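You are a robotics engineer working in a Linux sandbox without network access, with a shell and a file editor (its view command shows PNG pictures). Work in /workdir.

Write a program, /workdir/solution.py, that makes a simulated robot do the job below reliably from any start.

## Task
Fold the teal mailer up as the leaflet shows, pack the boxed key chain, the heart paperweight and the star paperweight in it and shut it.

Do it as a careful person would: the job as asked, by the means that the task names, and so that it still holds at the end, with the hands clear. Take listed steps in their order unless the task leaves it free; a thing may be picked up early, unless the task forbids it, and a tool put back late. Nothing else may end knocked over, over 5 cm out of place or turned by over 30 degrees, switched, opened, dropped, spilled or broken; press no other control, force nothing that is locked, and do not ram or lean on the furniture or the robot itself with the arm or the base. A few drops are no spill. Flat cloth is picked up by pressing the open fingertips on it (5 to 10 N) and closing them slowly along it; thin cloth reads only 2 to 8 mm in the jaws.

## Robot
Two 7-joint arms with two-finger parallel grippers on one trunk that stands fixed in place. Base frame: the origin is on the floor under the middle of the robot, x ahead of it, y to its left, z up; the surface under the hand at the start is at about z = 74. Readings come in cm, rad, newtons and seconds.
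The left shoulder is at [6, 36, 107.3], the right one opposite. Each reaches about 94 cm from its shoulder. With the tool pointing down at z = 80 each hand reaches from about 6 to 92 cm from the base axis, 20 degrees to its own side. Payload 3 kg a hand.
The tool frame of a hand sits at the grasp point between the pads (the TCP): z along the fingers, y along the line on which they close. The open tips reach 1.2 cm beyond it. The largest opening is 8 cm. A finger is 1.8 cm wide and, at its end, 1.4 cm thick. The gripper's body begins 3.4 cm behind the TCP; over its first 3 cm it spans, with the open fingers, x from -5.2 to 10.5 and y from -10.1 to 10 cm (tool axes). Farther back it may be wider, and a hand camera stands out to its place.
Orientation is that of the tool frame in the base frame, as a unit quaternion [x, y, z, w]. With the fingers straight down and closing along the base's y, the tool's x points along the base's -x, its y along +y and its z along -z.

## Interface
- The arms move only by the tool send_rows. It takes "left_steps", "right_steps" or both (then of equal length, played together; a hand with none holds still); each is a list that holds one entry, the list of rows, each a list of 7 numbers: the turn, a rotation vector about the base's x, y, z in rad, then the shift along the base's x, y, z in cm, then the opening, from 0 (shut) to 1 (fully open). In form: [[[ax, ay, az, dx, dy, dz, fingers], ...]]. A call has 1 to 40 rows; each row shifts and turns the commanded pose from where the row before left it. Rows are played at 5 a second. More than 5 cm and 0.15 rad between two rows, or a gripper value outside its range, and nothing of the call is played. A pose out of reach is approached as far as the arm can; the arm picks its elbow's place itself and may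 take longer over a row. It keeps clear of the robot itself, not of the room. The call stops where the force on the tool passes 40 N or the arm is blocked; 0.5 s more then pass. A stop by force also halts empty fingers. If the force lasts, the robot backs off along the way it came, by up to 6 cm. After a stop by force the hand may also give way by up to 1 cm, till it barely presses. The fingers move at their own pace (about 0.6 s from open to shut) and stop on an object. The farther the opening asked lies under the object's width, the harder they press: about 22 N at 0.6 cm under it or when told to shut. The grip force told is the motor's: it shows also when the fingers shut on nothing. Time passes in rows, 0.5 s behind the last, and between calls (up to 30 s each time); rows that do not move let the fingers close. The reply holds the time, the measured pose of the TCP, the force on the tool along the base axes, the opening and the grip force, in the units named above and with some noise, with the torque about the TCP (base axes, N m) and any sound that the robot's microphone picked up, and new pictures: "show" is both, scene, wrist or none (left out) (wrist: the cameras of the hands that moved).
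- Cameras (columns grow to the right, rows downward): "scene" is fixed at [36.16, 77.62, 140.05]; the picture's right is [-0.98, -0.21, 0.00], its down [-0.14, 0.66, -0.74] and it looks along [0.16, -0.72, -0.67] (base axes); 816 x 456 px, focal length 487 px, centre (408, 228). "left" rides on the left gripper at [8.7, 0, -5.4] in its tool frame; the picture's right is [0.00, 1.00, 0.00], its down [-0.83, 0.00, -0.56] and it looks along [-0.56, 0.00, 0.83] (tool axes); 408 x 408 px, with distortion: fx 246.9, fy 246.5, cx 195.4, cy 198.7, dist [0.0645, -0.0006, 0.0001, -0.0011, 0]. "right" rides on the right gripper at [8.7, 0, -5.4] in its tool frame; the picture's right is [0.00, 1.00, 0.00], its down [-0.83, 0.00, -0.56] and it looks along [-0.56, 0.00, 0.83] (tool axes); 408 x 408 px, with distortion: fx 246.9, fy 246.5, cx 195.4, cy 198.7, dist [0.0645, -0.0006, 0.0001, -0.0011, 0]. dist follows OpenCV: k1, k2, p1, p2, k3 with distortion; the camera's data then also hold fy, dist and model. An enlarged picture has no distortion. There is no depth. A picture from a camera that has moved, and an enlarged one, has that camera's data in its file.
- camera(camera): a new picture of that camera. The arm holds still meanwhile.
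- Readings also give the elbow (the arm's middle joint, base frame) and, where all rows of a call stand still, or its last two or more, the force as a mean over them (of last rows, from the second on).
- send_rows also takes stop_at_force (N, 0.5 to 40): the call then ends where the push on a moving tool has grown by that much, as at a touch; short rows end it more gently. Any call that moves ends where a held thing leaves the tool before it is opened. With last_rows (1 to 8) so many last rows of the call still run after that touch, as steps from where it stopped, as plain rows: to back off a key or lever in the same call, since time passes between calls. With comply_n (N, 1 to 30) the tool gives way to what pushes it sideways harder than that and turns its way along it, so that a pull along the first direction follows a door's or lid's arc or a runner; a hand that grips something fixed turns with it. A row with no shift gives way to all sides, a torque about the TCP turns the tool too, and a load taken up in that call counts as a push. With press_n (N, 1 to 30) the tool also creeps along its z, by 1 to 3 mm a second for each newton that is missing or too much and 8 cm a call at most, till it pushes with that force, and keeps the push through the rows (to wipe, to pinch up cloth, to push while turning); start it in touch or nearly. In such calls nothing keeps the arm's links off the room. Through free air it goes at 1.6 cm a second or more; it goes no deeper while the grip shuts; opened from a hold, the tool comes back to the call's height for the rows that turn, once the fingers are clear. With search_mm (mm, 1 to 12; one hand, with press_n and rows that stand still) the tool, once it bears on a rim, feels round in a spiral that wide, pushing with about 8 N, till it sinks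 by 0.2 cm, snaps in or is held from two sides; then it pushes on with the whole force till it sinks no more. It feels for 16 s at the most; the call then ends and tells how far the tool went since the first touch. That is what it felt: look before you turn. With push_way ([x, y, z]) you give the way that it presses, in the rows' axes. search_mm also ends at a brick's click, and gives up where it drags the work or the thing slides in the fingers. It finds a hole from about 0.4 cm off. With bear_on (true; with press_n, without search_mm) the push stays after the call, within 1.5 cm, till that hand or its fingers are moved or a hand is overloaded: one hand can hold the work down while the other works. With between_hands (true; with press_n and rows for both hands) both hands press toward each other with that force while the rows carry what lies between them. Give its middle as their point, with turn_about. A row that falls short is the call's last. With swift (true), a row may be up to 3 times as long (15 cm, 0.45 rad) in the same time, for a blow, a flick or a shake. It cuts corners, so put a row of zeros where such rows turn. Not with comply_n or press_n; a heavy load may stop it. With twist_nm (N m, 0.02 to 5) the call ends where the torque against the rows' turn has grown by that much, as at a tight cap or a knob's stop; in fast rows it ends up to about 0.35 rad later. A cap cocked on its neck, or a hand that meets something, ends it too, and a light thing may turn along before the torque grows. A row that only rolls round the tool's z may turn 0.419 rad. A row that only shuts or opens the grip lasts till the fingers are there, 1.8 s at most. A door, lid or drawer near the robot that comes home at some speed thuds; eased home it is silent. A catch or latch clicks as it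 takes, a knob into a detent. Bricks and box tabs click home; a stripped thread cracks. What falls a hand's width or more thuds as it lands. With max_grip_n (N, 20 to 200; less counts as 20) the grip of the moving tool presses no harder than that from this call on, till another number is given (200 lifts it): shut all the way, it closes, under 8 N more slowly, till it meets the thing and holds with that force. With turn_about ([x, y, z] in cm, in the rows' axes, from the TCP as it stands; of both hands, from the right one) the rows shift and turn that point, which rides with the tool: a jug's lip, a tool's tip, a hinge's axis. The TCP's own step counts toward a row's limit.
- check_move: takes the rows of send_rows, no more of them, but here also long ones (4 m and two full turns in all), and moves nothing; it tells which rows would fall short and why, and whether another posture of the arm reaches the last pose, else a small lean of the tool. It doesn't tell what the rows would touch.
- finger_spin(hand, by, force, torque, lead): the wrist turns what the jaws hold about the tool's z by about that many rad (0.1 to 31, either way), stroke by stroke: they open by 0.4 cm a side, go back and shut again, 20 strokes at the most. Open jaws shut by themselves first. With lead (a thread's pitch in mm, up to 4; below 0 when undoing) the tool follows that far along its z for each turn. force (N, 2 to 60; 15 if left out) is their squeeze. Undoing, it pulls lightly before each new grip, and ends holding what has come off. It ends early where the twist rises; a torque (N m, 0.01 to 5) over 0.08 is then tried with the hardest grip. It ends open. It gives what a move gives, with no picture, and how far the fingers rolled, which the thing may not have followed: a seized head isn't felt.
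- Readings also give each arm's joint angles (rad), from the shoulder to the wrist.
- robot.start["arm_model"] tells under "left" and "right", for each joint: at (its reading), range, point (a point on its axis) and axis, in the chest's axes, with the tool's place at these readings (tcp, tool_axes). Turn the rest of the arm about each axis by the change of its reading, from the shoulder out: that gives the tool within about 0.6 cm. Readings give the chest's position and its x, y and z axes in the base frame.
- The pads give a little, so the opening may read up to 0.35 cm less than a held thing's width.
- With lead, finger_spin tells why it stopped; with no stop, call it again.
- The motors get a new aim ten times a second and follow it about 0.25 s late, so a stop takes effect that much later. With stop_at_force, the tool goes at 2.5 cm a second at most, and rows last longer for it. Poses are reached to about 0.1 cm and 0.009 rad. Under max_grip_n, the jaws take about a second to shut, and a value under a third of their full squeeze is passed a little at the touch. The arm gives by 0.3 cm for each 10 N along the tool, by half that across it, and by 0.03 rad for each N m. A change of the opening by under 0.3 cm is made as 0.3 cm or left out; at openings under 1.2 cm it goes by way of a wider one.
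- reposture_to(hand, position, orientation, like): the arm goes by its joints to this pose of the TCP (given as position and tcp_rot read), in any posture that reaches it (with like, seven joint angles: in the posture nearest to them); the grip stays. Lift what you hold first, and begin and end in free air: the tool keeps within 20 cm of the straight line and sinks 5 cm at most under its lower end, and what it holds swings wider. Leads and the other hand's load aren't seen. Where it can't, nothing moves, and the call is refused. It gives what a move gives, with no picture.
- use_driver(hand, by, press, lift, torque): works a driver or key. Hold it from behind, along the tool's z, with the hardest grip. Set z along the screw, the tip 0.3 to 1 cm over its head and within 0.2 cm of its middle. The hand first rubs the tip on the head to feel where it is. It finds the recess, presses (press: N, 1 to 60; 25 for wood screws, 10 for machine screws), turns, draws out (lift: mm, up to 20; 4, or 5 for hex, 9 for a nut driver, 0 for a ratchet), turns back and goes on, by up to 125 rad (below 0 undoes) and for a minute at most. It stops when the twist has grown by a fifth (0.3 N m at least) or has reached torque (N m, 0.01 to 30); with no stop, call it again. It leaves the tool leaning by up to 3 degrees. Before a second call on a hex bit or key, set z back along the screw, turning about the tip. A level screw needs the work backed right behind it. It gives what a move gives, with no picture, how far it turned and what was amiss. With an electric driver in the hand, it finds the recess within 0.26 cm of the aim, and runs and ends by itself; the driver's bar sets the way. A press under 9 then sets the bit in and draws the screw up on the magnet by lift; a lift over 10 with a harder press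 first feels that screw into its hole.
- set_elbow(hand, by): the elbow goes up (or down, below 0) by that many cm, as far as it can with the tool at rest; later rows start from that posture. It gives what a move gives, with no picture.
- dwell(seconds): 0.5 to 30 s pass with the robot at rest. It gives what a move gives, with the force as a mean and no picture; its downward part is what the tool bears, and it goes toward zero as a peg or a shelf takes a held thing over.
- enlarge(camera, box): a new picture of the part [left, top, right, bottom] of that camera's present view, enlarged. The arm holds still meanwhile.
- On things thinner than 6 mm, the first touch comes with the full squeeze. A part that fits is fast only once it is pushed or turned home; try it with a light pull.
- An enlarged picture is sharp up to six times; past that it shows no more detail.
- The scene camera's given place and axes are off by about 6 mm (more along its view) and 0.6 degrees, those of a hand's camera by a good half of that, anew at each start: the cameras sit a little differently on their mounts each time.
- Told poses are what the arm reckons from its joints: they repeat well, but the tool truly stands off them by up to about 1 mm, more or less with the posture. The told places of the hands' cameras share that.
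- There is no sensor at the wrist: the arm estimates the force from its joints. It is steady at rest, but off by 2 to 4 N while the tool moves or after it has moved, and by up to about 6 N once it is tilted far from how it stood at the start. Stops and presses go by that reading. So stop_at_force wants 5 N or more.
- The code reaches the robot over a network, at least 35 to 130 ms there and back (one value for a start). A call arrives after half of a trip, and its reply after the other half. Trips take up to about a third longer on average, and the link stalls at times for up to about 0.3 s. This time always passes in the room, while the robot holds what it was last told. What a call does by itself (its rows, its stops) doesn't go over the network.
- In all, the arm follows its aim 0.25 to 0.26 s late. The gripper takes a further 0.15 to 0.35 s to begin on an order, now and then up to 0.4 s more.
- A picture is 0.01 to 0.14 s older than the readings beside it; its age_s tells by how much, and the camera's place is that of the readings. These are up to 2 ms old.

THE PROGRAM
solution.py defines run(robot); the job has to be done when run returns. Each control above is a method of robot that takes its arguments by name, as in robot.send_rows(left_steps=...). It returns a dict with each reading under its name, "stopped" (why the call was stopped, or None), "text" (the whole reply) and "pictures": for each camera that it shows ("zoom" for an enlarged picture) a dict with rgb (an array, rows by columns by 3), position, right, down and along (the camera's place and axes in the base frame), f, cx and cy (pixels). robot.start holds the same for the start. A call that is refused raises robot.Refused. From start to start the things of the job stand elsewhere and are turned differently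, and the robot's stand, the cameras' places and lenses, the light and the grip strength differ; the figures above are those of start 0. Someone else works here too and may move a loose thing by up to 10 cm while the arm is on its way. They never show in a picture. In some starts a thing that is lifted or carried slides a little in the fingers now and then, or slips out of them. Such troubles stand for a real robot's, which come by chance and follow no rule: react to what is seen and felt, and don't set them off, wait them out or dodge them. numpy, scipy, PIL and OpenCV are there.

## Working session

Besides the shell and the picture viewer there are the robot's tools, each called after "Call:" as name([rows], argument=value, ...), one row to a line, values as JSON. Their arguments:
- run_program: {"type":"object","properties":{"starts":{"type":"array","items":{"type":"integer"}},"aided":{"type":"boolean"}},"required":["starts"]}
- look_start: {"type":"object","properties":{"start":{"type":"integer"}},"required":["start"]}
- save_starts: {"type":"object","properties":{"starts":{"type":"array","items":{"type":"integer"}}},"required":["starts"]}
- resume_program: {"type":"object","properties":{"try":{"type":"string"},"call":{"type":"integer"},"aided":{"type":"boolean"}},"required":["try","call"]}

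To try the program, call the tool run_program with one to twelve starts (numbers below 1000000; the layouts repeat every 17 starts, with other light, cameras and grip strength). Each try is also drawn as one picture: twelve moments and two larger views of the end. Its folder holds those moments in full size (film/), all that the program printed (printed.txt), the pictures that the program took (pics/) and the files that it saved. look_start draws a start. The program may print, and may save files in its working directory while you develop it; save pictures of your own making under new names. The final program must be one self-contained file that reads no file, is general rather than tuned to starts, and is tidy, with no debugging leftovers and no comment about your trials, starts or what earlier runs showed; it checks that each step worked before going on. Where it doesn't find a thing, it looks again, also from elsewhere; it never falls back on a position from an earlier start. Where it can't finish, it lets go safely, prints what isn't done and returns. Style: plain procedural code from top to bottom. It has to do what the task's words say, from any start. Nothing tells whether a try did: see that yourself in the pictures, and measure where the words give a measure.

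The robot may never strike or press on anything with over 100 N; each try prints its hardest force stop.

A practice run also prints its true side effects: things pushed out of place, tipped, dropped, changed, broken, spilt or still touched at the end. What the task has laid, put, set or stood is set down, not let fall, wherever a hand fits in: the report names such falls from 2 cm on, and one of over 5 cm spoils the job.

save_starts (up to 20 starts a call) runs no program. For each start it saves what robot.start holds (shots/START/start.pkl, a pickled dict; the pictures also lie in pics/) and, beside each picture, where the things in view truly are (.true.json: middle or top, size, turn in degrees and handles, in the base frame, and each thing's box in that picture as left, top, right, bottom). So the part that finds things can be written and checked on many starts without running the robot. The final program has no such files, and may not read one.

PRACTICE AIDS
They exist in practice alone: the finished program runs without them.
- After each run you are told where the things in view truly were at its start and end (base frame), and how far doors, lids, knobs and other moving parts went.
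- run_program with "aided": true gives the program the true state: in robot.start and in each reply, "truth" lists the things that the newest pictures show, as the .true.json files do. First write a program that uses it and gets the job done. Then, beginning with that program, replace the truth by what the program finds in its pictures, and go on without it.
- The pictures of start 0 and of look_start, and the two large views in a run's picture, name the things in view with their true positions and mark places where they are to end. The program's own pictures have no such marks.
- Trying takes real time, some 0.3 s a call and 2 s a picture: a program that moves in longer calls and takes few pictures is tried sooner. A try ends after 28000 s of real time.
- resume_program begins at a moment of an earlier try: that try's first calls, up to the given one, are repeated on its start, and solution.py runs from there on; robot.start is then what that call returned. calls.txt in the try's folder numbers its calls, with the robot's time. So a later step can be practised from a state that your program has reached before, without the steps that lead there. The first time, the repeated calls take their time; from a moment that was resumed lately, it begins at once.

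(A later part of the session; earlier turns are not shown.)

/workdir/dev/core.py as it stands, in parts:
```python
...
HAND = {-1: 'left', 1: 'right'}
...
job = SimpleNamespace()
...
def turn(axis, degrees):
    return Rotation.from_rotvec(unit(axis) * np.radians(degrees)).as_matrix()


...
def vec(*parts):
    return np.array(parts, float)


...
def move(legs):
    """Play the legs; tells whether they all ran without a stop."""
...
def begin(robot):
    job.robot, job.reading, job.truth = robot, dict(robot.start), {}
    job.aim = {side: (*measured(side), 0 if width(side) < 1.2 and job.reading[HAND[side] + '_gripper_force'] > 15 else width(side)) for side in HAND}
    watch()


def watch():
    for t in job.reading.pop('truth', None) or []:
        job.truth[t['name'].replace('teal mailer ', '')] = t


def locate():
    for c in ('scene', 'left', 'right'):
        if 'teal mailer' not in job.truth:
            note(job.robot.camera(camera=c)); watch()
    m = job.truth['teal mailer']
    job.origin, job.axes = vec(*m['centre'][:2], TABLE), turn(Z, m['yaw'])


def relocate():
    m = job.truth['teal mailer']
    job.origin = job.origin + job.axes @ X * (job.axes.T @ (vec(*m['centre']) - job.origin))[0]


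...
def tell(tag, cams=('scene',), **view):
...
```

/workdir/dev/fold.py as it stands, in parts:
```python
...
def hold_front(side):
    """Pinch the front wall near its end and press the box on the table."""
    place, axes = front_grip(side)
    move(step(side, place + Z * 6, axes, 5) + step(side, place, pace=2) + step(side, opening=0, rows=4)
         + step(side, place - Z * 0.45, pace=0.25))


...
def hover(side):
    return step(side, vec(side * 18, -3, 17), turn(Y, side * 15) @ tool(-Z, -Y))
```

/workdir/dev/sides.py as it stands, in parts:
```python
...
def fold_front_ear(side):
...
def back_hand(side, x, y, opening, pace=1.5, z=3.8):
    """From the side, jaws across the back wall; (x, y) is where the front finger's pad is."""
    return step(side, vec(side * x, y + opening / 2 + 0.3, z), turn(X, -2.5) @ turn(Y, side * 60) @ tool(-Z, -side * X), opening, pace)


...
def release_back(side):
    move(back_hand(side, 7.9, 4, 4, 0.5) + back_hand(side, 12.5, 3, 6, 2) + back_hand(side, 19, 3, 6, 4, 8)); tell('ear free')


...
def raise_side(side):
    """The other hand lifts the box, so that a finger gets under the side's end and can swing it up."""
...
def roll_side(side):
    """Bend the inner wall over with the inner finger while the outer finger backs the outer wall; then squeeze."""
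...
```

```bash
cd /workdir/dev; cat sim.py; cat sheet.py layouts.py; ls /workdir/runs | tail -5; ls /workdir/runs/$(ls /workdir/runs | tail -1)
```

```text
"""Own replica of the mailer job (development only)."""
import numpy as np, mujoco, pickle, cv2, sys
from scipy.spatial.transform import Rotation as Rot
from scipy.spatial import ConvexHull
sys.path.insert(0,'/workdir/dev')
from layouts import truth as layout
T=0.145
def ext(P,z0=-T,z1=T): return [(x,y,z) for x,y in P for z in (z0,z1)]
def rect(x0,x1,y0,y1): return [(x0,y0),(x1,y0),(x1,y1),(x0,y1)]
def panels():
    """name,parent,hinge point,axis,crease length,polygons (flat frame)"""
    P=[('front wall','base',(0,-6.15),(-1,0,0),19.2,[rect(-9.6,-1,-13.5,-6.2),rect(1,9.6,-13.5,-6.2),rect(-1,1,-12.5,-6.2)]),
       ('back wall','base',(0,6.15),(1,0,0),19.2,[rect(-9.6,9.6,6.2,13.4)]),
       ('lid','back wall',(0,13.44),(1,0,0),17.4,[rect(-8.68,8.68,13.5,25.38)]),
       ('tuck flap','lid',(0,25.4),(1,0,0),16.4,[rect(-8.2,8.2,25.45,30.05),rect(-6.2,6.2,30.05,32.05)]+[[(t*8.2,30.05),(t*7.6,31.45),(t*6.2,32.05),(t*6.2,30.05)] for t in (-1,1)])]
    for s,n in ((-1,'left'),(1,'right')):
        m=lambda Q,t=1:[(s*x,t*y) for x,y in Q]; ax=(0,-s,0)
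        ear=[[(9.6,13.3),(12.9,13.0),(15.25,11.65),(9.6,11.65)],rect(9.6,15.25,6.9,11.65),[(15.25,6.9),(14.8,6.5),(9.6,6.5),(9.6,6.9)]]
        P+=[(n+' front ear','front wall',(s*9.5,0),ax,6.9,[m(e,-1) for e in ear]),(n+' back ear','back wall',(s*9.5,0),ax,6.9,[m(e) for e in ear]),
            (n+' lid wing','lid',(s*8.68,0),ax,11,[m([(8.72,13.75),(9.5,13.8),(11,14.5),(12.2,15.3),(13.5,16.7),(15.05,18.8),(8.72,18.8)]),m(rect(8.72,15.05,18.8,22.45)),m([(15.05,22.45),(8.72,24.7),(8.72,22.45)])]),
            (n+' outer wall','base',(s*9.82,0),ax,12.5,[m(rect(9.87,17.12,-6.28,6.28))]),
            (n+' wall top',n+' outer wall',(s*17.15,0),ax,12.2,[m(rect(17.17,17.78,-5.95,5.95))]),
            (n+' inner wall',n+' wall top',(s*17.8,0),ax,11.7,[m([(17.83,-5.85),(24.9,-5.55),(24.9,5.55),(17.83,5.85)]),m(rect(24.9,25.1,2.2,4.25)),m(rect(24.9,25.1,2.2,4.25),-1)])]
    return P
BASE=[rect(-8.95,8.95,-6.1,6.1)]+[[(s*x,y) for x,y in r] for s in (-1,1) for r in (rect(9.45,9.77,-6.1,6.1),rect(8.95,9.45,-1.95,1.95),rect(8.95,9.45,4.5,6.1),rect(8.95,9.45,-6.1,-4.5))]
def box(x0,x1,y0,y1,z0,z1): return ext(rect(x0,x1,y0,y1),z0,z1)
def cyl(r,z0,z1,cx=0,cy=0): return ext([(cx+r*np.cos(a),cy+r*np.sin(a)) for a in np.arange(10)*np.pi/5],z0,z1)
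HAND={'palm':box(-2.0,2.0,-10.1,10.1,-3.5,-3.4)+box(-2.6,2.6,-10.2,10.2,-5,-4.5)+box(-3.15,3.15,-10.2,10.2,-8.5,-6.5)+box(-3.15,3.15,-8,8,-10,-9.9),
      'cam':box(6.8,10.3,-2.3,2.3,-8.5,-5.4)+box(7.2,8.2,-2.3,2.3,-4.4,-4.3),'bump':box(-5.3,-2,-1.6,1.6,-8,-4.7),'bracket':box(2,8,-1.5,1.5,-9.5,-6.5),'wrist':cyl(4.6,-27,-10)}
ITEMS={'boxed key chain':(5.2,8,.03),'heart paperweight':(4.6,4.4,.06),'star paperweight':(4.8,4.5,.05)}
class Arm:
    def __init__(s,am,chest):
        s.at=np.array(am['at']); s.rng=np.array(am['range']); s.P=np.array(am['point'])+chest; s.A=np.array(am['axis']); s.A/=np.linalg.norm(s.A,axis=1)[:,None]
        s.tcp=np.array(am['tcp'])+chest; s.R0=Rot.from_matrix(np.array(am['tool_axes']).T).as_matrix()
        s.K=np.array([[[0,-a[2],a[1]],[a[2],0,-a[0]],[-a[1],a[0],0]] for a in s.A]); s.KK=s.K@s.K; s.q=s.at.copy()
    def fk(s,q):
        R=np.eye(3); t=np.zeros(3); P=np.zeros((7,3)); A=np.zeros((7,3)); d=q-s.at
        Q=np.eye(3)+np.sin(d)[:,None,None]*s.K+(1-np.cos(d))[:,None,None]*s.KK
        for i in range(7):
            P[i]=R@s.P[i]+t; A[i]=R@s.A[i]; R=R@Q[i]; t=P[i]-R@s.P[i]
        return R@s.tcp+t,R@s.R0,P,A
    def ik(s,p,R,q,it=12,pull=0.0):
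        q=q.copy()
        for k in range(it):
            x,X,P,A=s.fk(q); e=np.r_[(p-x)/100,Rot.from_matrix(R@X.T).as_rotvec()*.3]
            if np.abs(e).max()<2e-4 and (k or not pull): break
            J=np.vstack([np.cross(A,x-P).T/100,A.T*.3]); w=np.ones(7)
            for _ in range(3):
                Jw=J*w; G=Jw.T@np.linalg.inv(Jw@Jw.T+1e-4*np.eye(6)); dq=w*(G@e)
                if k==0 and pull: z=pull*(s.at-q)*w; dq+=z-w*(G@(J@z))
                dq*=min(1,.3/max(1e-9,np.abs(dq).max())); bad=(q+dq<s.rng[:,0])|(q+dq>s.rng[:,1])
                if not (bad&(w>0)).any(): break
                w[bad]=0
            q=np.clip(q+dq,*s.rng.T)
        x,X,P,A=s.fk(q); return q,np.linalg.norm(p-x),np.linalg.norm(Rot.from_matrix(R@X.T).as_rotvec())
    def balls(s,q):
        x,X,P,A=s.fk(q); z=X[:,2]; B=[]
        seg=lambda a,b,r,n:[B.append([*(a+(b-a)*t),r]) for t in np.linspace(0,1,n)]
        seg(P[0],P[2],7,4); seg(P[3]-A[3]*5,P[3]+A[3]*5,7,2); f=A[4]*np.sign(A[4]@(P[4]-P[3]))
        seg(P[4]-f*28,P[4]-f*10,6,4); seg(P[5]-A[5]*2,P[5]+A[5]*2,5.5,2); seg(x-z*25,x-z*13,5,4)
        for y in (-7,-3.5,0,3.5,7): B.append([*(x+X@[0,y,-6.6]),3.3])
        B.append([*(x+X@[8.5,0,-6]),2.7]); B.append([*(x+X@[0,0,-1]),1.8])
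        return np.array(B)
class Robot:
    class Refused(Exception): pass
    def __init__(s,start=16,pose=None,mu=.55,grip=32,items=True,stiff=1.0):
        st=pickle.load(open(f'/workdir/shots/{start%17}/start.pkl','rb')); L=layout(start%17); s.L=L
        s.arm={h:Arm(st['arm_model'][h],np.array(st['chest position'])) for h in ('left','right')}
        c=pose or (*L['teal mailer']['centre'][:2],L['teal mailer']['yaw']); s.meshes=[]; s.V={}
        def geom(name,V,cls,extra=''):
            V=np.array(V,float); s.V[name]=V; lo,hi=V.min(0),V.max(0)
            if len(V)==8 and np.all(np.isclose(V,lo)|np.isclose(V,hi)):
                return f'<geom name="{name}" class="{cls}" type="box" pos="{f3((lo+hi)/200)}" size="{f3((hi-lo)/200)}" {extra}/>'
            s.meshes.append(f'<mesh name="{name}" vertex="{f3(V.ravel()/100)}"/>'); return f'<geom name="{name}" class="{cls}" type="mesh" mesh="{name}" {extra}/>'
        f3=lambda v:' '.join('%.6g'%x for x in v); s.P=panels()
        def kids(n):
            return ''.join(f'<body name="{a}"><joint name="{a}" pos="{hp[0]/100} {hp[1]/100} 0" axis="{f3(ax)}" armature="2e-5" damping="0.002" solreffriction="0.004 1" solimpfriction="0.99 0.999 0.001" frictionloss="0.01"/>'+''.join(geom(f'{a}#{i}',ext(q),'card') for i,q in enumerate(Q))+kids(a)+'</body>' for a,b,hp,ax,l,Q in s.P if b==n)
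        X=f'<body name="base" pos="{c[0]/100} {c[1]/100} {.74+T/100}" euler="0 0 {c[2]}"><freejoint/>'+''.join(geom(f'base#{i}',ext(q),'card') for i,q in enumerate(BASE))+kids('base')+'</body>'
        eq=act=''; s.items=[n for n in ITEMS if n in L] if items else []
        for n in s.items:
            a,b,m=ITEMS[n]; t=L[n]; X+=f'<body name="{n}" pos="{t["centre"][0]/100} {t["centre"][1]/100} .748" euler="0 0 {t["yaw"]}"><freejoint/>'+geom(n+'#0',box(-a/2,a/2,-b/2,b/2,-.8,.8),'item',f'mass="{m}"')+'</body>'
        for h in s.arm:
            ps=f'pos="{f3(np.array(st[h+"_position"])/100)}" quat="0 0 1 0"'
            X+=f'<body name="{h} aim" mocap="true" {ps}/><body name="{h}" gravcomp="1" {ps}><freejoint/><inertial pos="0 0 0" mass="2" diaginertia=".022 .022 .022"/>'+''.join(geom(f'{h} {k}#0',v,'hand') for k,v in HAND.items())
            for t,k in ((1,'a'),(-1,'b')):
                X+=f'<body name="{h} {k}" gravcomp="1"><inertial pos="0 0 0" mass=".05" diaginertia="1e-5 1e-5 1e-5"/><joint name="{h} {k}" type="slide" axis="0 {t} 0" range="0 .04" armature=".3"/>'+geom(f'{h} tip#{k}',box(-.9,.9,0,1.4*t,-.7,1.2),'hand')+geom(f'{h} shank#{k}',box(-.9,.9,.15*t,1.4*t,-.7,-.69)+box(-1.05,1.05,.15*t,2.6*t,-3.4,-3.39),'hand')+'</body>'
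                act+=f'<position name="{h} {k}" joint="{h} {k}" kp="4800" kv="60" forcerange="-{grip} {grip}"/>'
            X+='</body>'; eq+=f'<weld body1="{h} aim" body2="{h}" solref="-750 -36" solimp="0.5 0.5 0.01"/><joint joint1="{h} a" joint2="{h} b" solref="0.004 1" solimp="0.99 0.999 0.001"/>'
        xml=f'''<mujoco><option timestep="0.002" integrator="implicitfast" cone="elliptic" impratio="20" iterations="30"><flag multiccd="enable"/></option><default><geom friction="{mu} .005 .0001" solref="0.005 1" solimp="0.99 0.999 0.0003"/>
        <default class="card"><geom density="150" contype="1" conaffinity="3"/></default><default class="item"><geom contype="1" conaffinity="3"/></default><default class="hand"><geom contype="2" conaffinity="1" density="0"/></default></default>
        <asset>{''.join(s.meshes)}</asset><worldbody><geom name="table#0" type="plane" size="2 2 .1" pos="0 0 .74" contype="1" conaffinity="3" friction=".48 .005 .0001"/>{X}</worldbody><equality>{eq}</equality><actuator>{act}</actuator></mujoco>'''
        m=s.m=mujoco.MjModel.from_xml_string(xml); d=s.d=mujoco.MjData(m)
        s.N=[p[0] for p in s.P]; s.j=np.array([m.joint(n).id for n in s.N]); s.qa=m.jnt_qposadr[s.j]; s.da=m.jnt_dofadr[s.j]
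        s.ks=np.array([p[4] for p in s.P])*1.15e-4*stiff; s.ref=np.zeros(16); s.top=np.zeros(16); s.sg=np.zeros(16)
        s.gn=[m.geom(i).name for i in range(m.ngeom)]; s.ishand=np.array([n.startswith(('left ','right ')) and n.split()[1].split('#')[0] in (*HAND,'tip','shank') for n in s.gn])
        s.p={h:np.array(st[h+'_position']) for h in s.arm}; s.R={h:Rot.from_quat([0,1,0,0]) for h in s.arm}; s.g={h:8. for h in s.arm}; s.gw=dict(s.g); s.gq={h:[] for h in s.arm}
        for h in s.arm:
            for k in 'ab': d.joint(f'{h} {k}').qpos=.04; d.actuator(f'{h} {k}').ctrl=.04
        s.mid={h:m.body(h+' aim').mocapid[0] for h in s.arm}; s.bid={h:m.body(h).id for h in s.arm}
        s.ai={h:[m.actuator(f'{h} {k}').id for k in 'ab'] for h in s.arm}
        a=np.radians(c[2]); s.leaf=dict(centre=[c[0]-9*np.sin(a)+37.5,c[1]+9*np.cos(a)],yaw=90,size=[50,19,26.5])
        s.hits={}; s.notes={}; s.calls=0; s.frames=[]; s.pull=0.02
        for _ in range(10): s.tick()
        s.start={**st,**s.reply(None)}; s.start['pictures']={}
    def crease(s):
        th=np.degrees(s.d.qpos[s.qa]); s.top=np.maximum(s.top,np.abs(th)); r=s.ref
        tg=.6*np.sign(th)*np.maximum(0,np.abs(th)-14); grow=((tg>r)&(th>14)&(th>r+14))|((tg<r)&(th<-14)&(th<r-14))
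        r[grow]+=(tg-r)[grow]*.01/.8
        r[:]=np.where((r>0)&(th<r-31),th+31,r); r[:]=np.where((r<0)&(th>r+31),th-31,r)
        k=s.ks*np.interp(s.top,[24,35,50,70],[3.8,2.6,1.6,1]); m=s.m
        m.jnt_stiffness[s.j]=k*57.3; m.qpos_spring[s.qa]=np.radians(r); m.dof_frictionloss[s.da]=s.ks*np.interp(s.top,[5,30],[2,8])
    def tick(s):
        s.crease(); d=s.d
        for h in s.arm:
            q=s.gq[h]
            while q and q[0][0]<=d.time: s.g[h]=q.pop(0)[1]
            s.gw[h]+=np.clip((s.g[h] if s.g[h]>0 else -1.5)-s.gw[h],-.13,.13); d.ctrl[s.ai[h]]=s.gw[h]/200
        mujoco.mj_step(s.m,d,5)
    def watch(s):
        d=s.d; f=np.zeros(6)
        for i in range(d.ncon):
            a,b=d.contact.geom[i]
            if s.ishand[a] or s.ishand[b]:
                if s.ishand[b]: a,b=b,a
                mujoco.mj_contactForce(s.m,d,i,f)
                if f[0]>.02: k=(s.gn[a].split('#')[0],s.gn[b].split('#')[0]); s.hits[k]=max(s.hits.get(k,0),f[0])
        B={h:a.balls(a.q) for h,a in s.arm.items()}; l,r=B['left'],B['right']
        s.low('arms',(np.linalg.norm(l[:,None,:3]-r[None,:,:3],axis=2)-l[:,None,3]-r[None,:,3]).min())
        for h,b in B.items():
            s.low(h[0]+' table',(b[:-11,2]-b[:-11,3]).min()-74); a=s.arm[h]; mg=np.minimum(a.q-a.rng[:,0],a.rng[:,1]-a.q); s.low(h[0]+' q%d'%(mg.argmin()+1),mg.min()*10)
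            if s.leaf:
                t=s.leaf; u=Rot.from_euler('z',-t['yaw'],degrees=True).apply(b[:,:3]-[*t['centre'][:2],74]); w,dp,H=max(t['size'][:2])/2,min(t['size'][:2])/2,t['size'][2]
                if t['size'][0]<t['size'][1]: u=u[:,[1,0,2]]
                y=np.abs(u[:,1]); n=np.array([H,dp])/np.hypot(H,dp); gap=np.maximum((y-dp)*n[0]+u[:,2]*n[1],u[:,2]-H)
                s.low(h[0]+' leaflet',(np.hypot(np.maximum(np.abs(u[:,0])-w,0),np.maximum(gap,0))-b[:,3]).min())
    def contacts(s,least=.3):
        d=s.d; f=np.zeros(6); out={}; R=d.body('base').xmat.reshape(3,3)
        for i in range(d.ncon):
            a,b=d.contact.geom[i]; mujoco.mj_contactForce(s.m,d,i,f)
            if f[0]>least and 'table' not in s.gn[a]: out.setdefault(s.gn[a]+' | '+s.gn[b],[]).append('%.1f@%s'%(f[0],np.round(R.T@(d.contact.pos[i]-d.body('base').xpos)*100,2).tolist()))
        return '\n'.join('   '+k+' '+' '.join(v[:3]) for k,v in out.items())
    def low(s,k,v): s.notes[k]=min(s.notes.get(k,99),v)
    def report(s):
        t=' '.join(f'{a[0].upper()}.{a.split()[1]}>{b.replace("left ","l ").replace("right ","r ")}:{f:.0f}' for (a,b),f in s.hits.items() if 'tip' not in a or 'table' in b)
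        t+=' '+' '.join(f'[{k} {v:.1f}]' for k,v in s.notes.items() if v<(1.5 if ' q' in k else 3)); s.hits={}; s.notes={}; return t.strip()
    def force(s,h): return (s.d.xpos[s.bid[h]]-s.d.mocap_pos[s.mid[h]])*3000
    def truth(s):
        d=s.d; out=[]
        for n,b in [('teal mailer','base')]+[(n,n) for n in s.items]:
            R=d.body(b).xmat.reshape(3,3); out.append(dict(name=n,centre=np.round(d.body(b).xpos*100,2).tolist(),yaw=round(float(np.degrees(np.arctan2(R[1,0],R[0,0]))),1),tilt=round(np.degrees(np.arccos(min(1,R[2,2]))))))
        return out+[dict(name='teal mailer '+n,now=round(float(a),1)) for n,a in zip(s.N,np.degrees(d.qpos[s.qa]))]
    def reply(s,stop):
        d=s.d; r=dict(stopped=stop,text='',time_s=round(d.time,2),truth=s.truth(),pictures={})
        for h,a in s.arm.items():
            b=s.bid[h]; r[h+'_position']=np.round(d.xpos[b]*100,2).tolist(); r[h+'_tcp_rot']=list(d.xquat[b][[1,2,3,0]]); r[h+'_ft_force']=[round(float(x),1) for x in s.force(h)]; r[h+'_moment']=[0,0,0]
            r[h+'_grip_width']=round(float(d.joint(h+' a').qpos[0]+d.joint(h+' b').qpos[0])*100,2); r[h+'_gripper_force']=round(float(abs(d.actuator_force[s.ai[h]].mean())),1); r[h+'_joint angles']=[round(float(x),3) for x in a.q]
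        return r
    def aim(s,h,p,R): s.d.mocap_pos[s.mid[h]]=p/100; s.d.mocap_quat[s.mid[h]]=R.as_quat()[[3,0,1,2]]
    def wait(s,t):
        for i in range(int(round(t*100))):
            s.tick()
            if i%20==19: s.watch()
    def send_rows(s,left_steps=None,right_steps=None,show=None,stop_at_force=None,max_grip_n=None,**kw):
        assert not kw,kw
        rows={h:np.array(v[0],float) for h,v in (('left',left_steps),('right',right_steps)) if v}; s.calls+=1; stop=None; n=len(next(iter(rows.values())))
        for v in rows.values():
            if len(v)!=n or n>40 or np.linalg.norm(v[:,:3],axis=1).max()>.15 or np.linalg.norm(v[:,3:6],axis=1).max()>5 or v[:,6].min()<0 or v[:,6].max()>1: raise s.Refused('rows')
        F0={h:s.force(h) for h in rows}
        for i in range(n):
            W={}
            for h,v in rows.items():
                s.gq[h].append((s.d.time+.02,v[i,6]*8)); t=np.arange(1,21)[:,None]/20; p=s.p[h]+t*v[i,3:6]; R=Rot.from_rotvec(t*v[i,:3])*s.R[h]; W[h]=(p/100,R.as_quat()[:,[3,0,1,2]])
                s.p[h]=p[-1]; s.R[h]=R[-1]; a=s.arm[h]
                if np.abs(v[i,:6]).max()>0:
                    a.q,e,er=a.ik(p[-1],R[-1].as_matrix(),a.q,pull=s.pull)
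                    if e>.15 or er>.02: s.low(h[0]+' SHORT',-max(e,er*10))
            for k in range(20):
                for h,(p,q) in W.items(): s.d.mocap_pos[s.mid[h]]=p[k]; s.d.mocap_quat[s.mid[h]]=q[k]
                s.tick()
                if k%5==4 and any(np.linalg.norm(s.force(h))>40+150*np.linalg.norm(rows[h][i,3:6])/20 for h in rows): stop='force 40 N in row %d'%i; break
            s.watch()
            if stop: break
        if stop:
            for h in s.arm:
                b=s.bid[h]; s.p[h]=s.d.xpos[b]*100; s.R[h]=Rot.from_quat(s.d.xquat[b][[1,2,3,0]]); s.aim(h,s.p[h],s.R[h])
        s.wait(.6); return s.reply(stop)
    def dwell(s,seconds): s.wait(seconds); return s.reply(None)
    def camera(s,camera): s.wait(.1); return s.reply(None)
    def save(s):
        st=np.zeros(mujoco.mj_stateSize(s.m,mujoco.mjtState.mjSTATE_INTEGRATION)); mujoco.mj_getState(s.m,s.d,st,mujoco.mjtState.mjSTATE_INTEGRATION)
        return (st,s.ref.copy(),s.top.copy(),dict(s.p),dict(s.R),dict(s.g),dict(s.gw),{h:a.q.copy() for h,a in s.arm.items()})
    def load(s,z):
        st,s.ref,s.top,s.p,s.R,s.g,s.gw,q=z; mujoco.mj_setState(s.m,s.d,st,mujoco.mjtState.mjSTATE_INTEGRATION); s.crease(); mujoco.mj_forward(s.m,s.d)
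        for h in q: s.arm[h].q=q[h]
        s.start={**s.start,**s.reply(None)}
    def draw(s,eye=(-40,-55,50),at=(0,4,6),size=(330,250),f=480,text=''):
        d=s.d; Rb=d.body('base').xmat.reshape(3,3); Z=Rot.from_euler('z',np.arctan2(Rb[1,0],Rb[0,0])).as_matrix(); c=d.body('base').xpos*[100,100,0]+[0,0,74]
        e=c+Z@eye; z=c+Z@at-e; z/=np.linalg.norm(z); x=np.cross(z,[0,0,1]); x/=np.linalg.norm(x); C=np.array([x,np.cross(z,x),z]); w,h=size
        im=np.full((h,w,3),(170,205,225),np.uint8); zb=np.zeros((h,w)); light=np.array([.3,-.5,.8])
        if not hasattr(s,'hull'): s.hull={n:ConvexHull(V).simplices for n,V in s.V.items()}
        for n,V in s.V.items():
            if 'wrist' in n: V=V.copy(); V[:,2]=np.maximum(V[:,2],-13)
            g=s.m.geom(n); b=g.bodyid[0]; Q=(V@d.xmat[b].reshape(3,3).T+d.xpos[b]*100-e)@C.T; U=Q[:,:2]/Q[:,2:]*f+[w/2,h/2]
            col=np.array((90,90,90) if 'tip' in n or 'cam' in n else (240,200,200) if s.ishand[g.id] and n[0]=='l' else (200,200,250) if s.ishand[g.id] else (60,60,220) if 'ear#' in n else (60,200,220) if 'wing' in n else (200,100,200) if 'paper' in n or 'key' in n else (220,160,60) if 'inner' in n or 'tuck' in n else (150,160,20))
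            for t in s.hull[n]:
                lo=np.maximum(U[t].min(0).astype(int),0); hi=np.minimum(U[t].max(0).astype(int)+2,[w,h])
                if (hi<=lo).any() or Q[t,2].min()<1: continue
                N=np.cross(Q[t[1]]-Q[t[0]],Q[t[2]]-Q[t[0]]); nn=np.linalg.norm(N); k=N@Q[t[0]]
                if nn<1e-9 or abs(k)<1e-9: continue
                mk=np.zeros((hi[1]-lo[1],hi[0]-lo[0]),np.uint8); cv2.fillConvexPoly(mk,np.round((U[t]-lo)*8).astype(np.int32),1,8,3)
                iz=np.clip((N[0]*(np.arange(lo[0],hi[0])[None]-w/2)/f+N[1]*(np.arange(lo[1],hi[1])[:,None]-h/2)/f+N[2])/k,1/Q[t,2].max(),1/Q[t,2].min())
                sl=np.s_[lo[1]:hi[1],lo[0]:hi[0]]; ok=(mk>0)&(iz>zb[sl]); zb[sl][ok]=iz[ok]; im[sl][ok]=col*(.45+.55*abs(N@C@Z@light)/nn)
        cv2.putText(im,text,(3,12),0,.42,(0,0,0)); return im
    def snap(s,text='',**kw): s.frames.append(s.draw(text=text,**kw))
    def sheet(s,fn='/workdir/tmp/a.png',cols=3):
        F=s.frames+[s.frames[0]*0]*(-len(s.frames)%cols); cv2.imwrite(fn,np.vstack([np.hstack(F[i:i+cols]) for i in range(0,len(F),cols)]))
import sys,glob,os
from PIL import Image,ImageDraw
# usage: sheet.py run cols width name...
run=sorted(glob.glob(f'/workdir/runs/{sys.argv[1]}*'))[-1]; cols=int(sys.argv[2]); w=int(sys.argv[3])
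fs=[]
for n in sys.argv[4:]:
    g=sorted(glob.glob(f'{run}/pics/{n}*.png')+glob.glob(f'{run}/{n}*.png'))
    fs+=g
ims=[Image.open(f).convert('RGB') for f in fs]
ims=[i.resize((w,int(w*i.size[1]/i.size[0])),Image.LANCZOS) for i in ims]
rows=[ims[i:i+cols] for i in range(0,len(ims),cols)]
Wd=Image.new('RGB',(w*cols,sum(max(i.size[1] for i in r) for r in rows)));y=0;k=0
for r in rows:
    for j,i in enumerate(r):
        ImageDraw.Draw(i).text((3,3),os.path.basename(fs[k]),fill=(255,0,0));k+=1
        Wd.paste(i,(j*w,y))
    y+=max(i.size[1] for i in r)
Wd.save('/workdir/tmp/a.png');print(len(fs),Wd.size)
import json,glob,numpy as np,cv2
half=[(0,-13.5),(9.6,-13.5),(12.9,-13),(15.25,-11.65),(15.25,-6.4),(17.15,-6.28),(24.9,-5.55),(24.9,5.55),(17.15,6.28),(15.25,6.4),(15.25,11.65),(12.9,13),(9.5,13.6),(12.2,15.3),(15.05,18.8),(15.05,22.45),(8.7,24.7),(8.2,32.05),(0,32.05)]
OUT=np.array(half+[(-x,y) for x,y in half[::-1]])
def truth(s):
    T={}
    for f in glob.glob(f'/workdir/shots/{s}/pics/*.true.json'):
        for t in json.load(open(f))['things']: T[t['name']]=t
    return T
if __name__=='__main__':
    ims=[];k=2.0
    for s in range(17):
        T=truth(s); im=np.full((int(85*k),int(120*k),3),255,np.uint8)
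        px=lambda P:np.round(np.stack([(60-P[...,1])*k,(100-P[...,0])*k],-1)).astype(np.int32)
        for x in (30,50,70,90): cv2.line(im,tuple(map(int,px(np.array([x,60.])))),tuple(map(int,px(np.array([x,-60.])))),(225,225,225))
        for y in (-40,-20,0,20,40): cv2.line(im,tuple(map(int,px(np.array([15.,y])))),tuple(map(int,px(np.array([100.,y])))),(225,225,225) if y else (170,170,170))
        for n,t in T.items():
            if n.startswith('teal mailer ') or 'centre' not in t or 'size' not in t: continue
            a=np.radians(t.get('yaw',0)); R=np.array([[np.cos(a),-np.sin(a)],[np.sin(a),np.cos(a)]])
            P=OUT if n=='teal mailer' else np.array([(1,1),(1,-1),(-1,-1),(-1,1)])*np.array(t['size'][:2])/2
            cv2.polylines(im,[px(P@R.T+t['centre'][:2])],True,(120,120,0) if n=='teal mailer' else (0,0,255) if 'paperw' in n or 'key' in n else (0,0,0))
        cv2.putText(im,str(s),(3,14),0,0.5,(0,0,0)); cv2.rectangle(im,(0,0),(im.shape[1]-1,im.shape[0]-1),(0,0,0)); ims.append(im)
        print(s,[(n[:5],t['centre'][:2]) for n,t in T.items() if not n.startswith('teal mailer') and 'centre' in t])
    ims+=[ims[0]*0]*3
    cv2.imwrite('/workdir/tmp/a.png',np.vstack([np.hstack(ims[i:i+5]) for i in range(0,20,5)]))
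036_start16
037_start16
038_start16
039_start16
040_start16
calls.txt
film
film.png
pics
printed.txt
solution.py
```

View /workdir/start0/pics/000_scene.png

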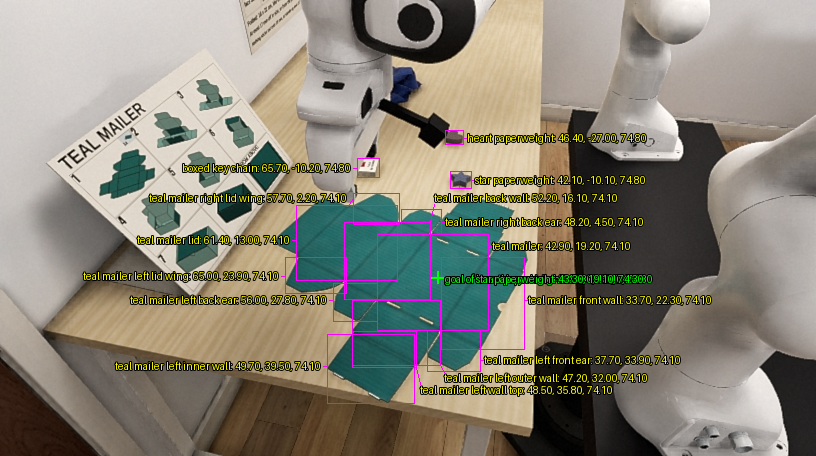

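```bash
cd /workdir/dev; cat m2.py m3.py; cat /workdir/runs/040_start16/printed.txt | cut -c1-220; sed -n 85,122p /workdir/runs/040_start16/calls.txt | cut -c1-160
```

```text
def run(robot):
    begin(robot); locate(); job.camera = -1; s = side = -1
    def way(*keys):
        poses = [wing_pose(side, *key, 6.07) for key in between(keys, 5)]
        return sum((step(side, place - Z * 0.1, axes, pace=1.8) for place, axes in poses), [])
    for k in range(3):
        note(robot.dwell(seconds=25)); tell('held', ('scene', 'left'))
    job.aim[s] = (job.aim[s][0] - job.axes @ vec(-0.2, 0.3, 0.6), *job.aim[s][1:])
    move(way((150, -112, 30), (112, -80, 30), (94, -62, 30))); tell('94')
    place, axes = aim_of(side)
    move(step(side, opening=1.3, rows=4) + step(side, opening=4, rows=6) + step(side, place - axes[:, 2] * 5)); tell('free', ('scene', 'left'))
    note(robot.dwell(seconds=20)); tell('later', ('scene', 'left'))


def run(robot):
    begin(robot); job.origin, job.axes = vec(50, -33, TABLE), turn(Z, -90); job.truth = {}
    s = 1
    tests = [(0, 0), (90, 35), (90, 45), (90, 60), (90, 75), (45, 45), (45, 65), (0, 35), (0, 60), (-45, 45), (-45, 65), (-75, 50), (-75, 65), (-90, 50), (-90, 62), (-90, 75)]
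    for roll, lean in tests:
        axes = turn(Y, lean) @ tool(-Z, X * sin(roll) - Y * cos(roll))
        try:
            move(step(s, vec(0, 0, 13), None) + step(s, vec(0, 0, 13), axes))
        except Exception as e:
            print('skip', roll, lean); continue
        for rows in ([[0, 0, 0, 0, 0, -0.5, 0]] * 26,):
            r = note(robot.send_rows(right_steps=[rows], stop_at_force=6))
        p, R = measured(s); job.aim[s] = (p, R, 0)
        print(roll, lean, 'down in tool', np.round(-R[2], 3), 'z %.2f' % (p[2] - 74), np.round(r['right_ft_force']), np.round(r['right_moment'], 2), (r['stopped'] or '')[:20], r['right_joint angles'][6])
#3  42 lowered: d 0.0,0.2,1.4 0/7 | lw64 lid4 B3 | L -0,-0,4 w0.23 R 1,-1,-1 w4.01 
#5  44 pinched: d 0.0,0.2,0.3 0/1 | lid0 B1 F49 | L -1,1,3 w0.23 R 1,-1,-0 w0.29 
#7  48 122: d 0.0,0.1,0.1 0/0 | F121 | L 0,0,3 w0.23 R -0,-1,2 w0.29 
#9  50 140: d 0.2,0.3,0.2 1/0 | F136 | L 0,4,2 w0.23 R 1,-5,3 w3.04 
#11  52 146: d 0.2,0.3,0.1 1/0 | F139 lfe-5 | L -0,4,2 w0.23 R 2,-8,7 w3.08 
#13  52 152: d 0.2,0.3,0.1 1/0 | F142 lfe-10 | L -0,4,2 w0.23 R 4,-10,13 w3.11 
#15  53 157: d 0.2,0.3,0.1 1/0 | F145 lfe-17 rfe-17 | L 0,4,2 w0.23 R 6,-11,17 w3.13 
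#17  54 162: d 0.1,0.4,0.1 1/0 | F148 lfe-24 rfe-24 | L 0,5,2 w0.23 R 7,-12,21 w3.13 
#19  55 166: d 0.1,0.4,0.1 1/0 | F150 lfe-30 rfe-30 | L 0,5,2 w0.23 R 8,-14,24 w3.17 
#21  62 held: d 0.1,0.4,0.1 1/0 | F160 lfe-68 rfe-68 | L 0,5,2 w0.23 R 0,-4,8 w3.02 
#23  65 released: d 0.2,0.1,0.2 0/0 | F94 lfe-34 rfe-34 | L -1,-1,3 w0.23 R 1,-1,-0 w2.97 
#25  69 holds: d 0.2,0.1,0.1 0/0 | F87 | L -1,0,3 w0.23 R 3,-1,12 w0.29 
#28  80 138: d -0.0,-0.2,0.1 1/0 | lw27 lid-97 B135 | L -4,-1,10 w0.23 R 3,-2,11 w0.29 
#30  83 80: d 0.1,-0.1,0.1 1/0 | lw33 lid-42 B77 | L -0,1,1 w0.23 R 2,-2,12 w0.29 
#32  85 free: d 0.1,-0.1,0.2 0/0 | B64 | L 0,1,1 w4.03 R 2,-2,11 w0.29 
#35  89 ear ready: d 0.0,0.0,0.2 0/0 | lid-48 | L -0,-1,0 w0.00 R 3,-2,13 w0.29 
#37  94 ear in: d 0.1,0.1,0.2 -1/0 | lfe161 | L -1,2,1 w0.00 R 0,-1,11 w0.29 
#39  96 ear free: d 0.1,0.1,0.2 -1/0 | lfe90 | L 1,-0,-0 w0.00 R 1,-0,10 w0.29 
#41 101 ear ready: d 0.1,0.1,0.2 0/0 |  | L 1,0,0 w0.00 R -0,-0,11 w0.29 
#43 103 ear 40: d 0.1,0.1,0.2 0/0 | lbe48 B88 | L -0,1,1 w0.00 R 1,-1,11 w0.29 
#45 106 ear 100: d 0.0,0.1,0.2 0/0 | lbe109 B61 | L -1,0,1 w6.50 R 1,-1,11 w0.29 
#47 108 ear 130: d 0.0,0.1,0.1 0/0 | lbe128 B58 | L -1,-0,1 w5.51 R 0,-0,11 w0.29 
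#49 111 ear squeezed: d 0.0,0.0,0.1 0/0 | lbe172 lid-52 B86 | L -0,-1,4 w0.59 R 0,-1,11 w0.29 
#52 114 front free: d 0.1,0.2,0.2 1/0 |  | L -0,-1,15 w0.58 R -1,-0,-1 w2.99 
#55 122 ear ready: d 0.2,0.3,0.2 1/0 |  | L 1,-1,15 w0.58 R -0,-0,-0 w0.00 
#57 124 ear 40: d 0.2,0.3,0.2 1/0 | rbe55 | L 0,-1,15 w0.58 R -0,1,-1 w0.00 
#59 127 ear 100: d 0.2,0.4,0.2 2/0 | rbe114 | L 0,0,16 w0.58 R 2,-1,-1 w6.50 
#61 128 ear 130: d 0.2,0.4,0.2 2/0 | rbe137 | L 1,1,16 w0.58 R 1,-1,-0 w5.51 
#63 131 ear squeezed: d 0.1,0.1,0.2 0/0 | rbe172 | L -0,-0,14 w0.58 R 2,1,-1 w0.65 
#66 134 ear free: d -0.1,0.3,0.2 -1/0 | lbe104 | L 0,1,1 w5.98 R 1,2,11 w0.59 
#70 141 under: d 0.0,0.3,0.2 -1/0 | lt9 li9 | L -6,-2,1 w6.53 R 4,-0,1 w0.58 
#72 142 down: d 0.2,0.6,0.1 -2/0 | lo2 li14 | L -5,-0,2 w6.52 R 12,-0,18 w0.58 
#74 147 upright: d 0.0,0.6,0.2 -2/0 | lo88 lt14 li7 | L -1,-0,0 w6.48 R 9,-1,17 w0.58 
#76 150 let go: d -0.1,0.6,0.2 -2/0 | lt8 li2 | L 0,-1,0 w3.28 R 4,0,17 w0.58 
#78 154 90: d -0.1,0.6,0.2 -2/0 | lt12 li5 | L -1,-0,-0 w3.26 R 5,0,17 w0.58 
#80 155 150: d -0.1,0.6,0.2 -2/0 | lo91 lt50 li13 lfe96 | L -3,-2,1 w3.24 R 5,-1,17 w0.58 
#82 156 180: d -0.1,0.6,0.1 -2/0 | lt68 | L -3,-4,18 w3.28 R 5,-0,16 w0.58 
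#84 158 240: d -0.1,0.6,0.1 -2/0 | lbe98 B88 lt88 li39 | L -5,0,6 w3.33 R 3,-1,17 w0.58 
#86 159 down: d -0.1,0.6,0.1 -2/0 | lbe93 lt99 li49 | L -5,1,4 w3.37 R 3,1,17 w0.58 
#88 160 w 2: d -0.1,0.6,0.1 -2/0 | lbe91 lt96 | L -3,-1,5 w2.14 R 4,0,16 w0.58 
#90 162 w 1.3: d -0.1,0.6,0.2 -2/0 | lt80 lfe90 | L 1,-4,6 w1.67 R 4,1,16 w0.58 
taken
#92 164 squeezed: d -0.1,0.6,0.1 -2/0 | lt72 | L -2,-1,5 w0.92 R 5,1,16 w0.58 
taken
#94 166 pressed: d -0.1,0.6,0.1 -2/0 |  | L -4,-9,31 w0.92 R 4,2,15 w0.58 
taken
stopped: stopped in row 1 (left hand): the force on the tool passed its limit at 40 N (the readings are from after the stop); the commanded pose is now the measured one
#96 167 STOP: d -0.1,0.6,0.1 -2/0 | lt92 | L -1,-0,1 w2.50 R 1,0,-0 w0.58 
Traceback (most recent call last):
  File "solution.py", line 388, in run
    raise_side(s); roll_side(s)
                   ~~~~~~~~~^^^
  File "solution.py", line 372, in roll_side
    move(step(side, opening=2.5, rows=4)); tell('open'); print(job.reading['text'][-200:])
    ~~~~^^^^^^^^^^^^^^^^^^^^^^^^^^^^^^^^^
  File "solution.py", line 104, in move
    tell('STOP'); raise Failed('stop')
                  ^^^^^^^^^^^^^^^^^^^^
<run_path>.Failed: stop
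85 131.0 s send_rows
86 131.1 s camera
87 132.3 s send_rows
88 134.2 s send_rows
89 134.3 s camera
90 135.3 s send_rows
91 138.3 s send_rows
92 141.0 s send_rows
93 141.1 s camera
94 142.5 s send_rows
95 142.6 s camera
96 147.3 s send_rows
97 147.4 s camera
98 149.6 s send_rows
99 149.8 s camera
100 153.6 s send_rows
101 153.7 s camera
102 155.2 s send_rows
103 155.3 s camera
104 156.3 s send_rows
105 156.4 s camera
106 157.5 s send_rows
107 157.6 s camera
108 158.7 s send_rows
109 158.8 s camera
110 160.2 s send_rows
111 160.3 s camera
112 162.2 s send_rows
113 162.3 s camera
114 163.9 s send_rows
115 164.0 s camera
116 165.7 s send_rows
117 165.8 s camera
118 167.0 s send_rows
119 167.1 s camera
```

```bash
cd /workdir/dev; python - <<'E'
import re
s=open('core.py').read()
s=s.replace("""    watch()


def watch():""","""    if robot.start['time_s'] > 5 and type(robot).__module__ != 'sim':
        for side in HAND:
            place, axes, opening = job.aim[side]
            force = vec(*job.reading[HAND[side] + '_ft_force'])
            if np.linalg.norm(force) > 5:
                job.aim[side] = (place - axes @ (axes.T @ force * (0.02, 0.02, 0.033)), axes, opening)
    watch()


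def watch():""")
open('core.py','w').write(s)
E
cat > m4.py <<'E'


def run(robot):
    begin(robot); locate(); job.camera = -1; s = -1
    job.origin = job.origin + job.axes @ vec(0.1, -0.3, 0); job.axes = job.axes @ turn(Z, 1)
    move(back_hand(-s, 7.9, 6, 0, .2, 3.0)); tell('holds'); relocate()
    raise_side(s); roll_side(s); tell('look', ('scene', 'left'))
    move(hover(s)); hold_front(s); tell('holds'); release_back(-s); move(hover(-s)); relocate(); tell('look', ('scene', 'right'))
    fold_front_ear(-s); raise_side(-s); roll_side(-s); tell('look', ('scene', 'right'))
E
cat core.py fold.py sides.py m4.py > ../solution.py
```

```text
(no output)
```

Call:
resume_program(try="040_start16", call=89, aided=true)

```text
start 16: the program crashed; ended at 185 s after 45 calls; force stops 0; side effects: mailer front is still touched; picture: runs/041_start16/film.png
truly, at the start (base frame, cm): teal mailer middle [47.7, 18.1, 74.1], turned -97.0 degrees; boxed key chain middle [43.9, -17.2, 74.8], turned -28.0 degrees; teal mailer inside top [48.1, 18.1, 74.3], turned -97.0 degrees; heart paperweight middle [59.8, -3.9, 74.8], turned 58.0 degrees; star paperweight middle [68.2, -5.8, 74.8], turned -126.0 degrees; teal mailer left back ear middle [58.7, 29.2, 74.1], turned to 0.0 degrees (shut 90.0, open 0.0); teal mailer back wall middle [57.4, 17.0, 74.1], turned to -0.0 degrees (shut 90.0, open 0.0); teal mailer left lid wing middle [68.3, 27.2, 74.1], turned to 0.0 degrees (shut 90.0, open 0.0); teal mailer left outer wall middle [49.2, 31.5, 74.1], turned to 0.0 degrees (shut 90.0, open 0.0); teal mailer lid middle [67.0, 15.8, 74.1], turned to -0.0 degrees (shut 90.0, open 0.0); teal mailer left wall top middle [49.7, 35.5, 74.1], turned to 0.0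 degrees (shut 90.0, open 0.0); teal mailer left inner wall middle [50.2, 39.4, 74.1], turned to 0.0 degrees (shut 90.0, open 0.0); teal mailer tuck flap middle [76.2, 14.7, 74.1], turned to -0.0 degrees (shut 90.0, open 0.0); teal mailer left front ear middle [39.5, 31.4, 74.1], turned to -0.0 degrees (shut 90.0, open 0.0); teal mailer right back ear middle [55.8, 4.8, 74.1], turned to 0.0 degrees (shut 90.0, open 0.0); teal mailer right lid wing middle [65.6, 4.5, 74.1], turned to 0.0 degrees (shut 90.0, open 0.0)
truly, at the end (base frame, cm): teal mailer middle [48.1, 17.5, 74.2], turned -90.0 degrees; teal mailer inside top [48.5, 17.5, 74.3], turned -90.0 degrees; heart paperweight middle [59.7, -2.8, 74.8], turned 56.0 degrees; star paperweight middle [68.2, -5.8, 74.8], turned -126.0 degrees; teal mailer left front ear middle [44.5, 27.0, 77.8], turned to 88.4 degrees (shut 90.0, open 0.0); teal mailer front wall middle [41.7, 17.5, 77.8], turned to 86.6 degrees (shut 90.0, open 0.0); teal mailer right front ear middle [40.1, 5.7, 77.6], turned to -34.3 degrees (shut 90.0, open 0.0); teal mailer left outer wall middle [48.1, 31.0, 74.2], turned to 0.3 degrees (shut 90.0, open 0.0); teal mailer left back ear middle [53.4, 26.3, 78.5], turned to 103.3 degrees (shut 90.0, open 0.0); teal mailer left wall top middle [48.1, 35.0, 74.2], turned to 0.9 degrees (shut 90.0, open 0.0); teal mailer right outer wall middle [48.1, 4.0, 74.2], turned to 0.2 degrees (shut 90.0, open 0.0); teal mailer back wall middle [55.9, 17.5, 77.4], turned to 63.4 degrees (shut 90.0, open 0.0); teal mailer right wall top middle [48.0, 0.0, 74.2], turned to 0.4 degrees (shut 90.0, open 0.0); teal mailer right back ear middle [53.4, 8.6, 78.5], turned to 103.6 degrees (shut 90.0, open 0.0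); teal mailer left inner wall middle [48.1, 38.9, 74.3], turned to 0.9 degrees (shut 90.0, open 0.0); teal mailer right inner wall middle [48.0, -3.9, 74.3], turned to 0.3 degrees (shut 90.0, open 0.0)
truly, parts that move: teal mailer left back ear turns from 90 (shut) to 0 (open) degrees: 0 at the start, -0.8 to 172 on the way, 103.3 at the end; teal mailer back wall turns from 90 (shut) to 0 (open) degrees: -0 at the start, -0.7 to 134.8 on the way, 63.4 at the end; teal mailer left lid wing turns from 90 (shut) to 0 (open) degrees: 0 at the start, 0 to 64.7 on the way, 33.6 at the end; teal mailer left outer wall turns from 90 (shut) to 0 (open) degrees: 0 at the start, -0.2 to 6.1 on the way, 0.3 at the end; teal mailer lid turns from 90 (shut) to 0 (open) degrees: -0 at the start, -97.3 to 3.9 on the way, -51.8 at the end; teal mailer left wall top turns from 90 (shut) to 0 (open) degrees: 0 at the start, 0 to 1.3 on the way, 0.9 at the end; teal mailer left inner wall turns from 90 (shut) to 0 (open) degrees: 0 at the start, 0 to 1.1 on the way, 0.9 at the end; teal mailer tuck flap turns from 90 (shut) to 0 (open) degrees: -0 at the start, -0 to 1.1 on the way, 0.9 at the end
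#4 136 holds: d -0.1,0.4,0.2 -1/0 | rbe172 B88 lw34 lbe104 lid-52 | L -0,1,1 w5.98 R 5,-1,18 w0.59 
#7 142 lifted: d 0.1,0.5,1.9 -2/14 | B73 rw2 F86 lfe90 | L -0,0,-0 w6.46 R -0,-0,-2 w0.58 
#9 143 under: d 0.7,0.2,2.3 -2/9 | B84 lo6 | L 1,1,1 w6.46 R 1,-0,-2 w0.58 
#11 146 down: d 0.0,0.5,0.2 -2/0 | B87 lo0 | L 0,0,-0 w6.46 R 0,2,23 w0.58 
#13 150 upright: d 0.0,0.5,0.2 -2/0 | rfe-34 | L -0,-0,0 w6.46 R 5,-4,21 w0.56 
#15 153 let go: d 0.0,0.5,0.2 -2/0 |  | L 1,-0,0 w3.28 R 5,-3,19 w0.56 
#17 157 90: d -0.1,0.6,0.2 -2/0 |  | L 0,-0,-0 w3.28 R -1,0,21 w0.56 
#19 159 180: d -0.1,0.6,0.2 -2/0 |  | L 1,-0,0 w3.28 R 4,-1,18 w0.56 
#21 160 240: d -0.1,0.6,0.2 -2/0 |  | L -0,-1,1 w3.28 R -2,2,19 w0.56 
#23 161 down: d -0.1,0.6,0.2 -2/0 |  | L -0,-1,0 w3.28 R 4,-2,18 w0.56 
#25 163 w 1.3: d -0.1,0.6,0.2 -2/0 |  | L -0,-1,1 w1.28 R -2,2,19 w0.56 
#27 165 squeezed: d 0.0,0.5,0.2 -2/0 |  | L -3,-3,1 w0.25 R 2,0,19 w0.56 
#29 167 pressed: d 0.0,0.5,0.1 -2/0 | F89 | L -4,-1,11 w0.25 R 1,0,19 w0.56 
#31 169 open: d 0.0,0.5,0.2 -2/0 | lfe88 | L -1,-0,1 w2.47 R 2,0,19 w0.56 
#33 170 off: d 0.0,0.5,0.2 -2/0 |  | L 1,-0,-1 w2.47 R 0,1,18 w0.56 
#35 170 look: d 0.0,0.5,0.2 -2/0 |  | L 1,-0,-1 w2.47 R 0,1,18 w0.56 
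#38 178 holds: d 0.0,0.2,0.1 -1/0 | F86 | L 5,2,12 w0.29 R -3,-0,17 w0.58 
#40 180 ear free: d -0.2,0.2,0.2 0/0 | rbe104 B64 | L 2,0,10 w0.29 R 0,0,-1 w5.98 
#43 183 look: d 0.0,0.2,0.2 0/0 |  | L 2,1,10 w0.29 R 0,0,-0 w5.98 
the right hand fell short 1, -0.0002, 1.0]]
#45 185 SHORT: d 0.0,0.2,0.2 0/0 |  | L 2,2,11 w0.29 R 0,0,-1 w0.00 
Traceback (most recent call last):
  File "solution.py", line 391, in run
    fold_front_ear(-s); raise_side(-s); roll_side(-s); tell('look', ('scene', 'right'))
    ~~~~~~~~~~~~~~^^^^
  File "solution.py", line 307, in fold_front_ear
    move(step(side, place + Z * 6, axes, 0) + step(side, place, pace=2)); tell('ear ready')
    ~~~~^^^^^^^^^^^^^^^^^^^^^^^^^^^^^^^^^^^^^^^^^^^^^^^^^^^^^^^^^^^^^^^^
  File "solution.py", line 111, in move
    tell('SHORT'); raise Failed('short')
                   ^^^^^^^^^^^^^^^^^^^^^
<run_path>.Failed: short
```

```bash
cd /workdir/dev; tail -3 ../runs/041_start16/calls.txt | cut -c1-600; ls ../runs/041_start16/film ../runs/041_start16/pics | head -50; python sheet.py 041 2 600 $(ls ../runs/041_start16/pics | grep png | sed -n '3p;$p' | sed 's/.png//')
```

```text
132 183.5 s camera
133 185.3 s send_rows
134 185.4 s camera
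../runs/041_start16/film:
00_36s.png
01_53s.png
02_80s.png
03_101s.png
04_122s.png
05_136s.png
06_146s.png
07_159s.png
08_163s.png
09_169s.png
10_180s.png
11_185s.png

../runs/041_start16/pics:
111_scene.json
111_scene.png
112_scene.json
112_scene.png
113_left.json
113_left.png
115_scene.json
115_scene.png
118_scene.json
118_scene.png
120_scene.json
120_scene.png
122_scene.json
122_scene.png
124_scene.json
124_scene.png
126_scene.json
126_scene.png
128_scene.json
128_scene.png
130_scene.json
130_scene.png
132_scene.json
132_scene.png
134_scene.json
134_scene.png
136_scene.json
136_scene.png
138_scene.json
138_scene.png
140_scene.json
140_scene.png
142_scene.json
142_scene.png
144_scene.json
2 (1200, 600)
```

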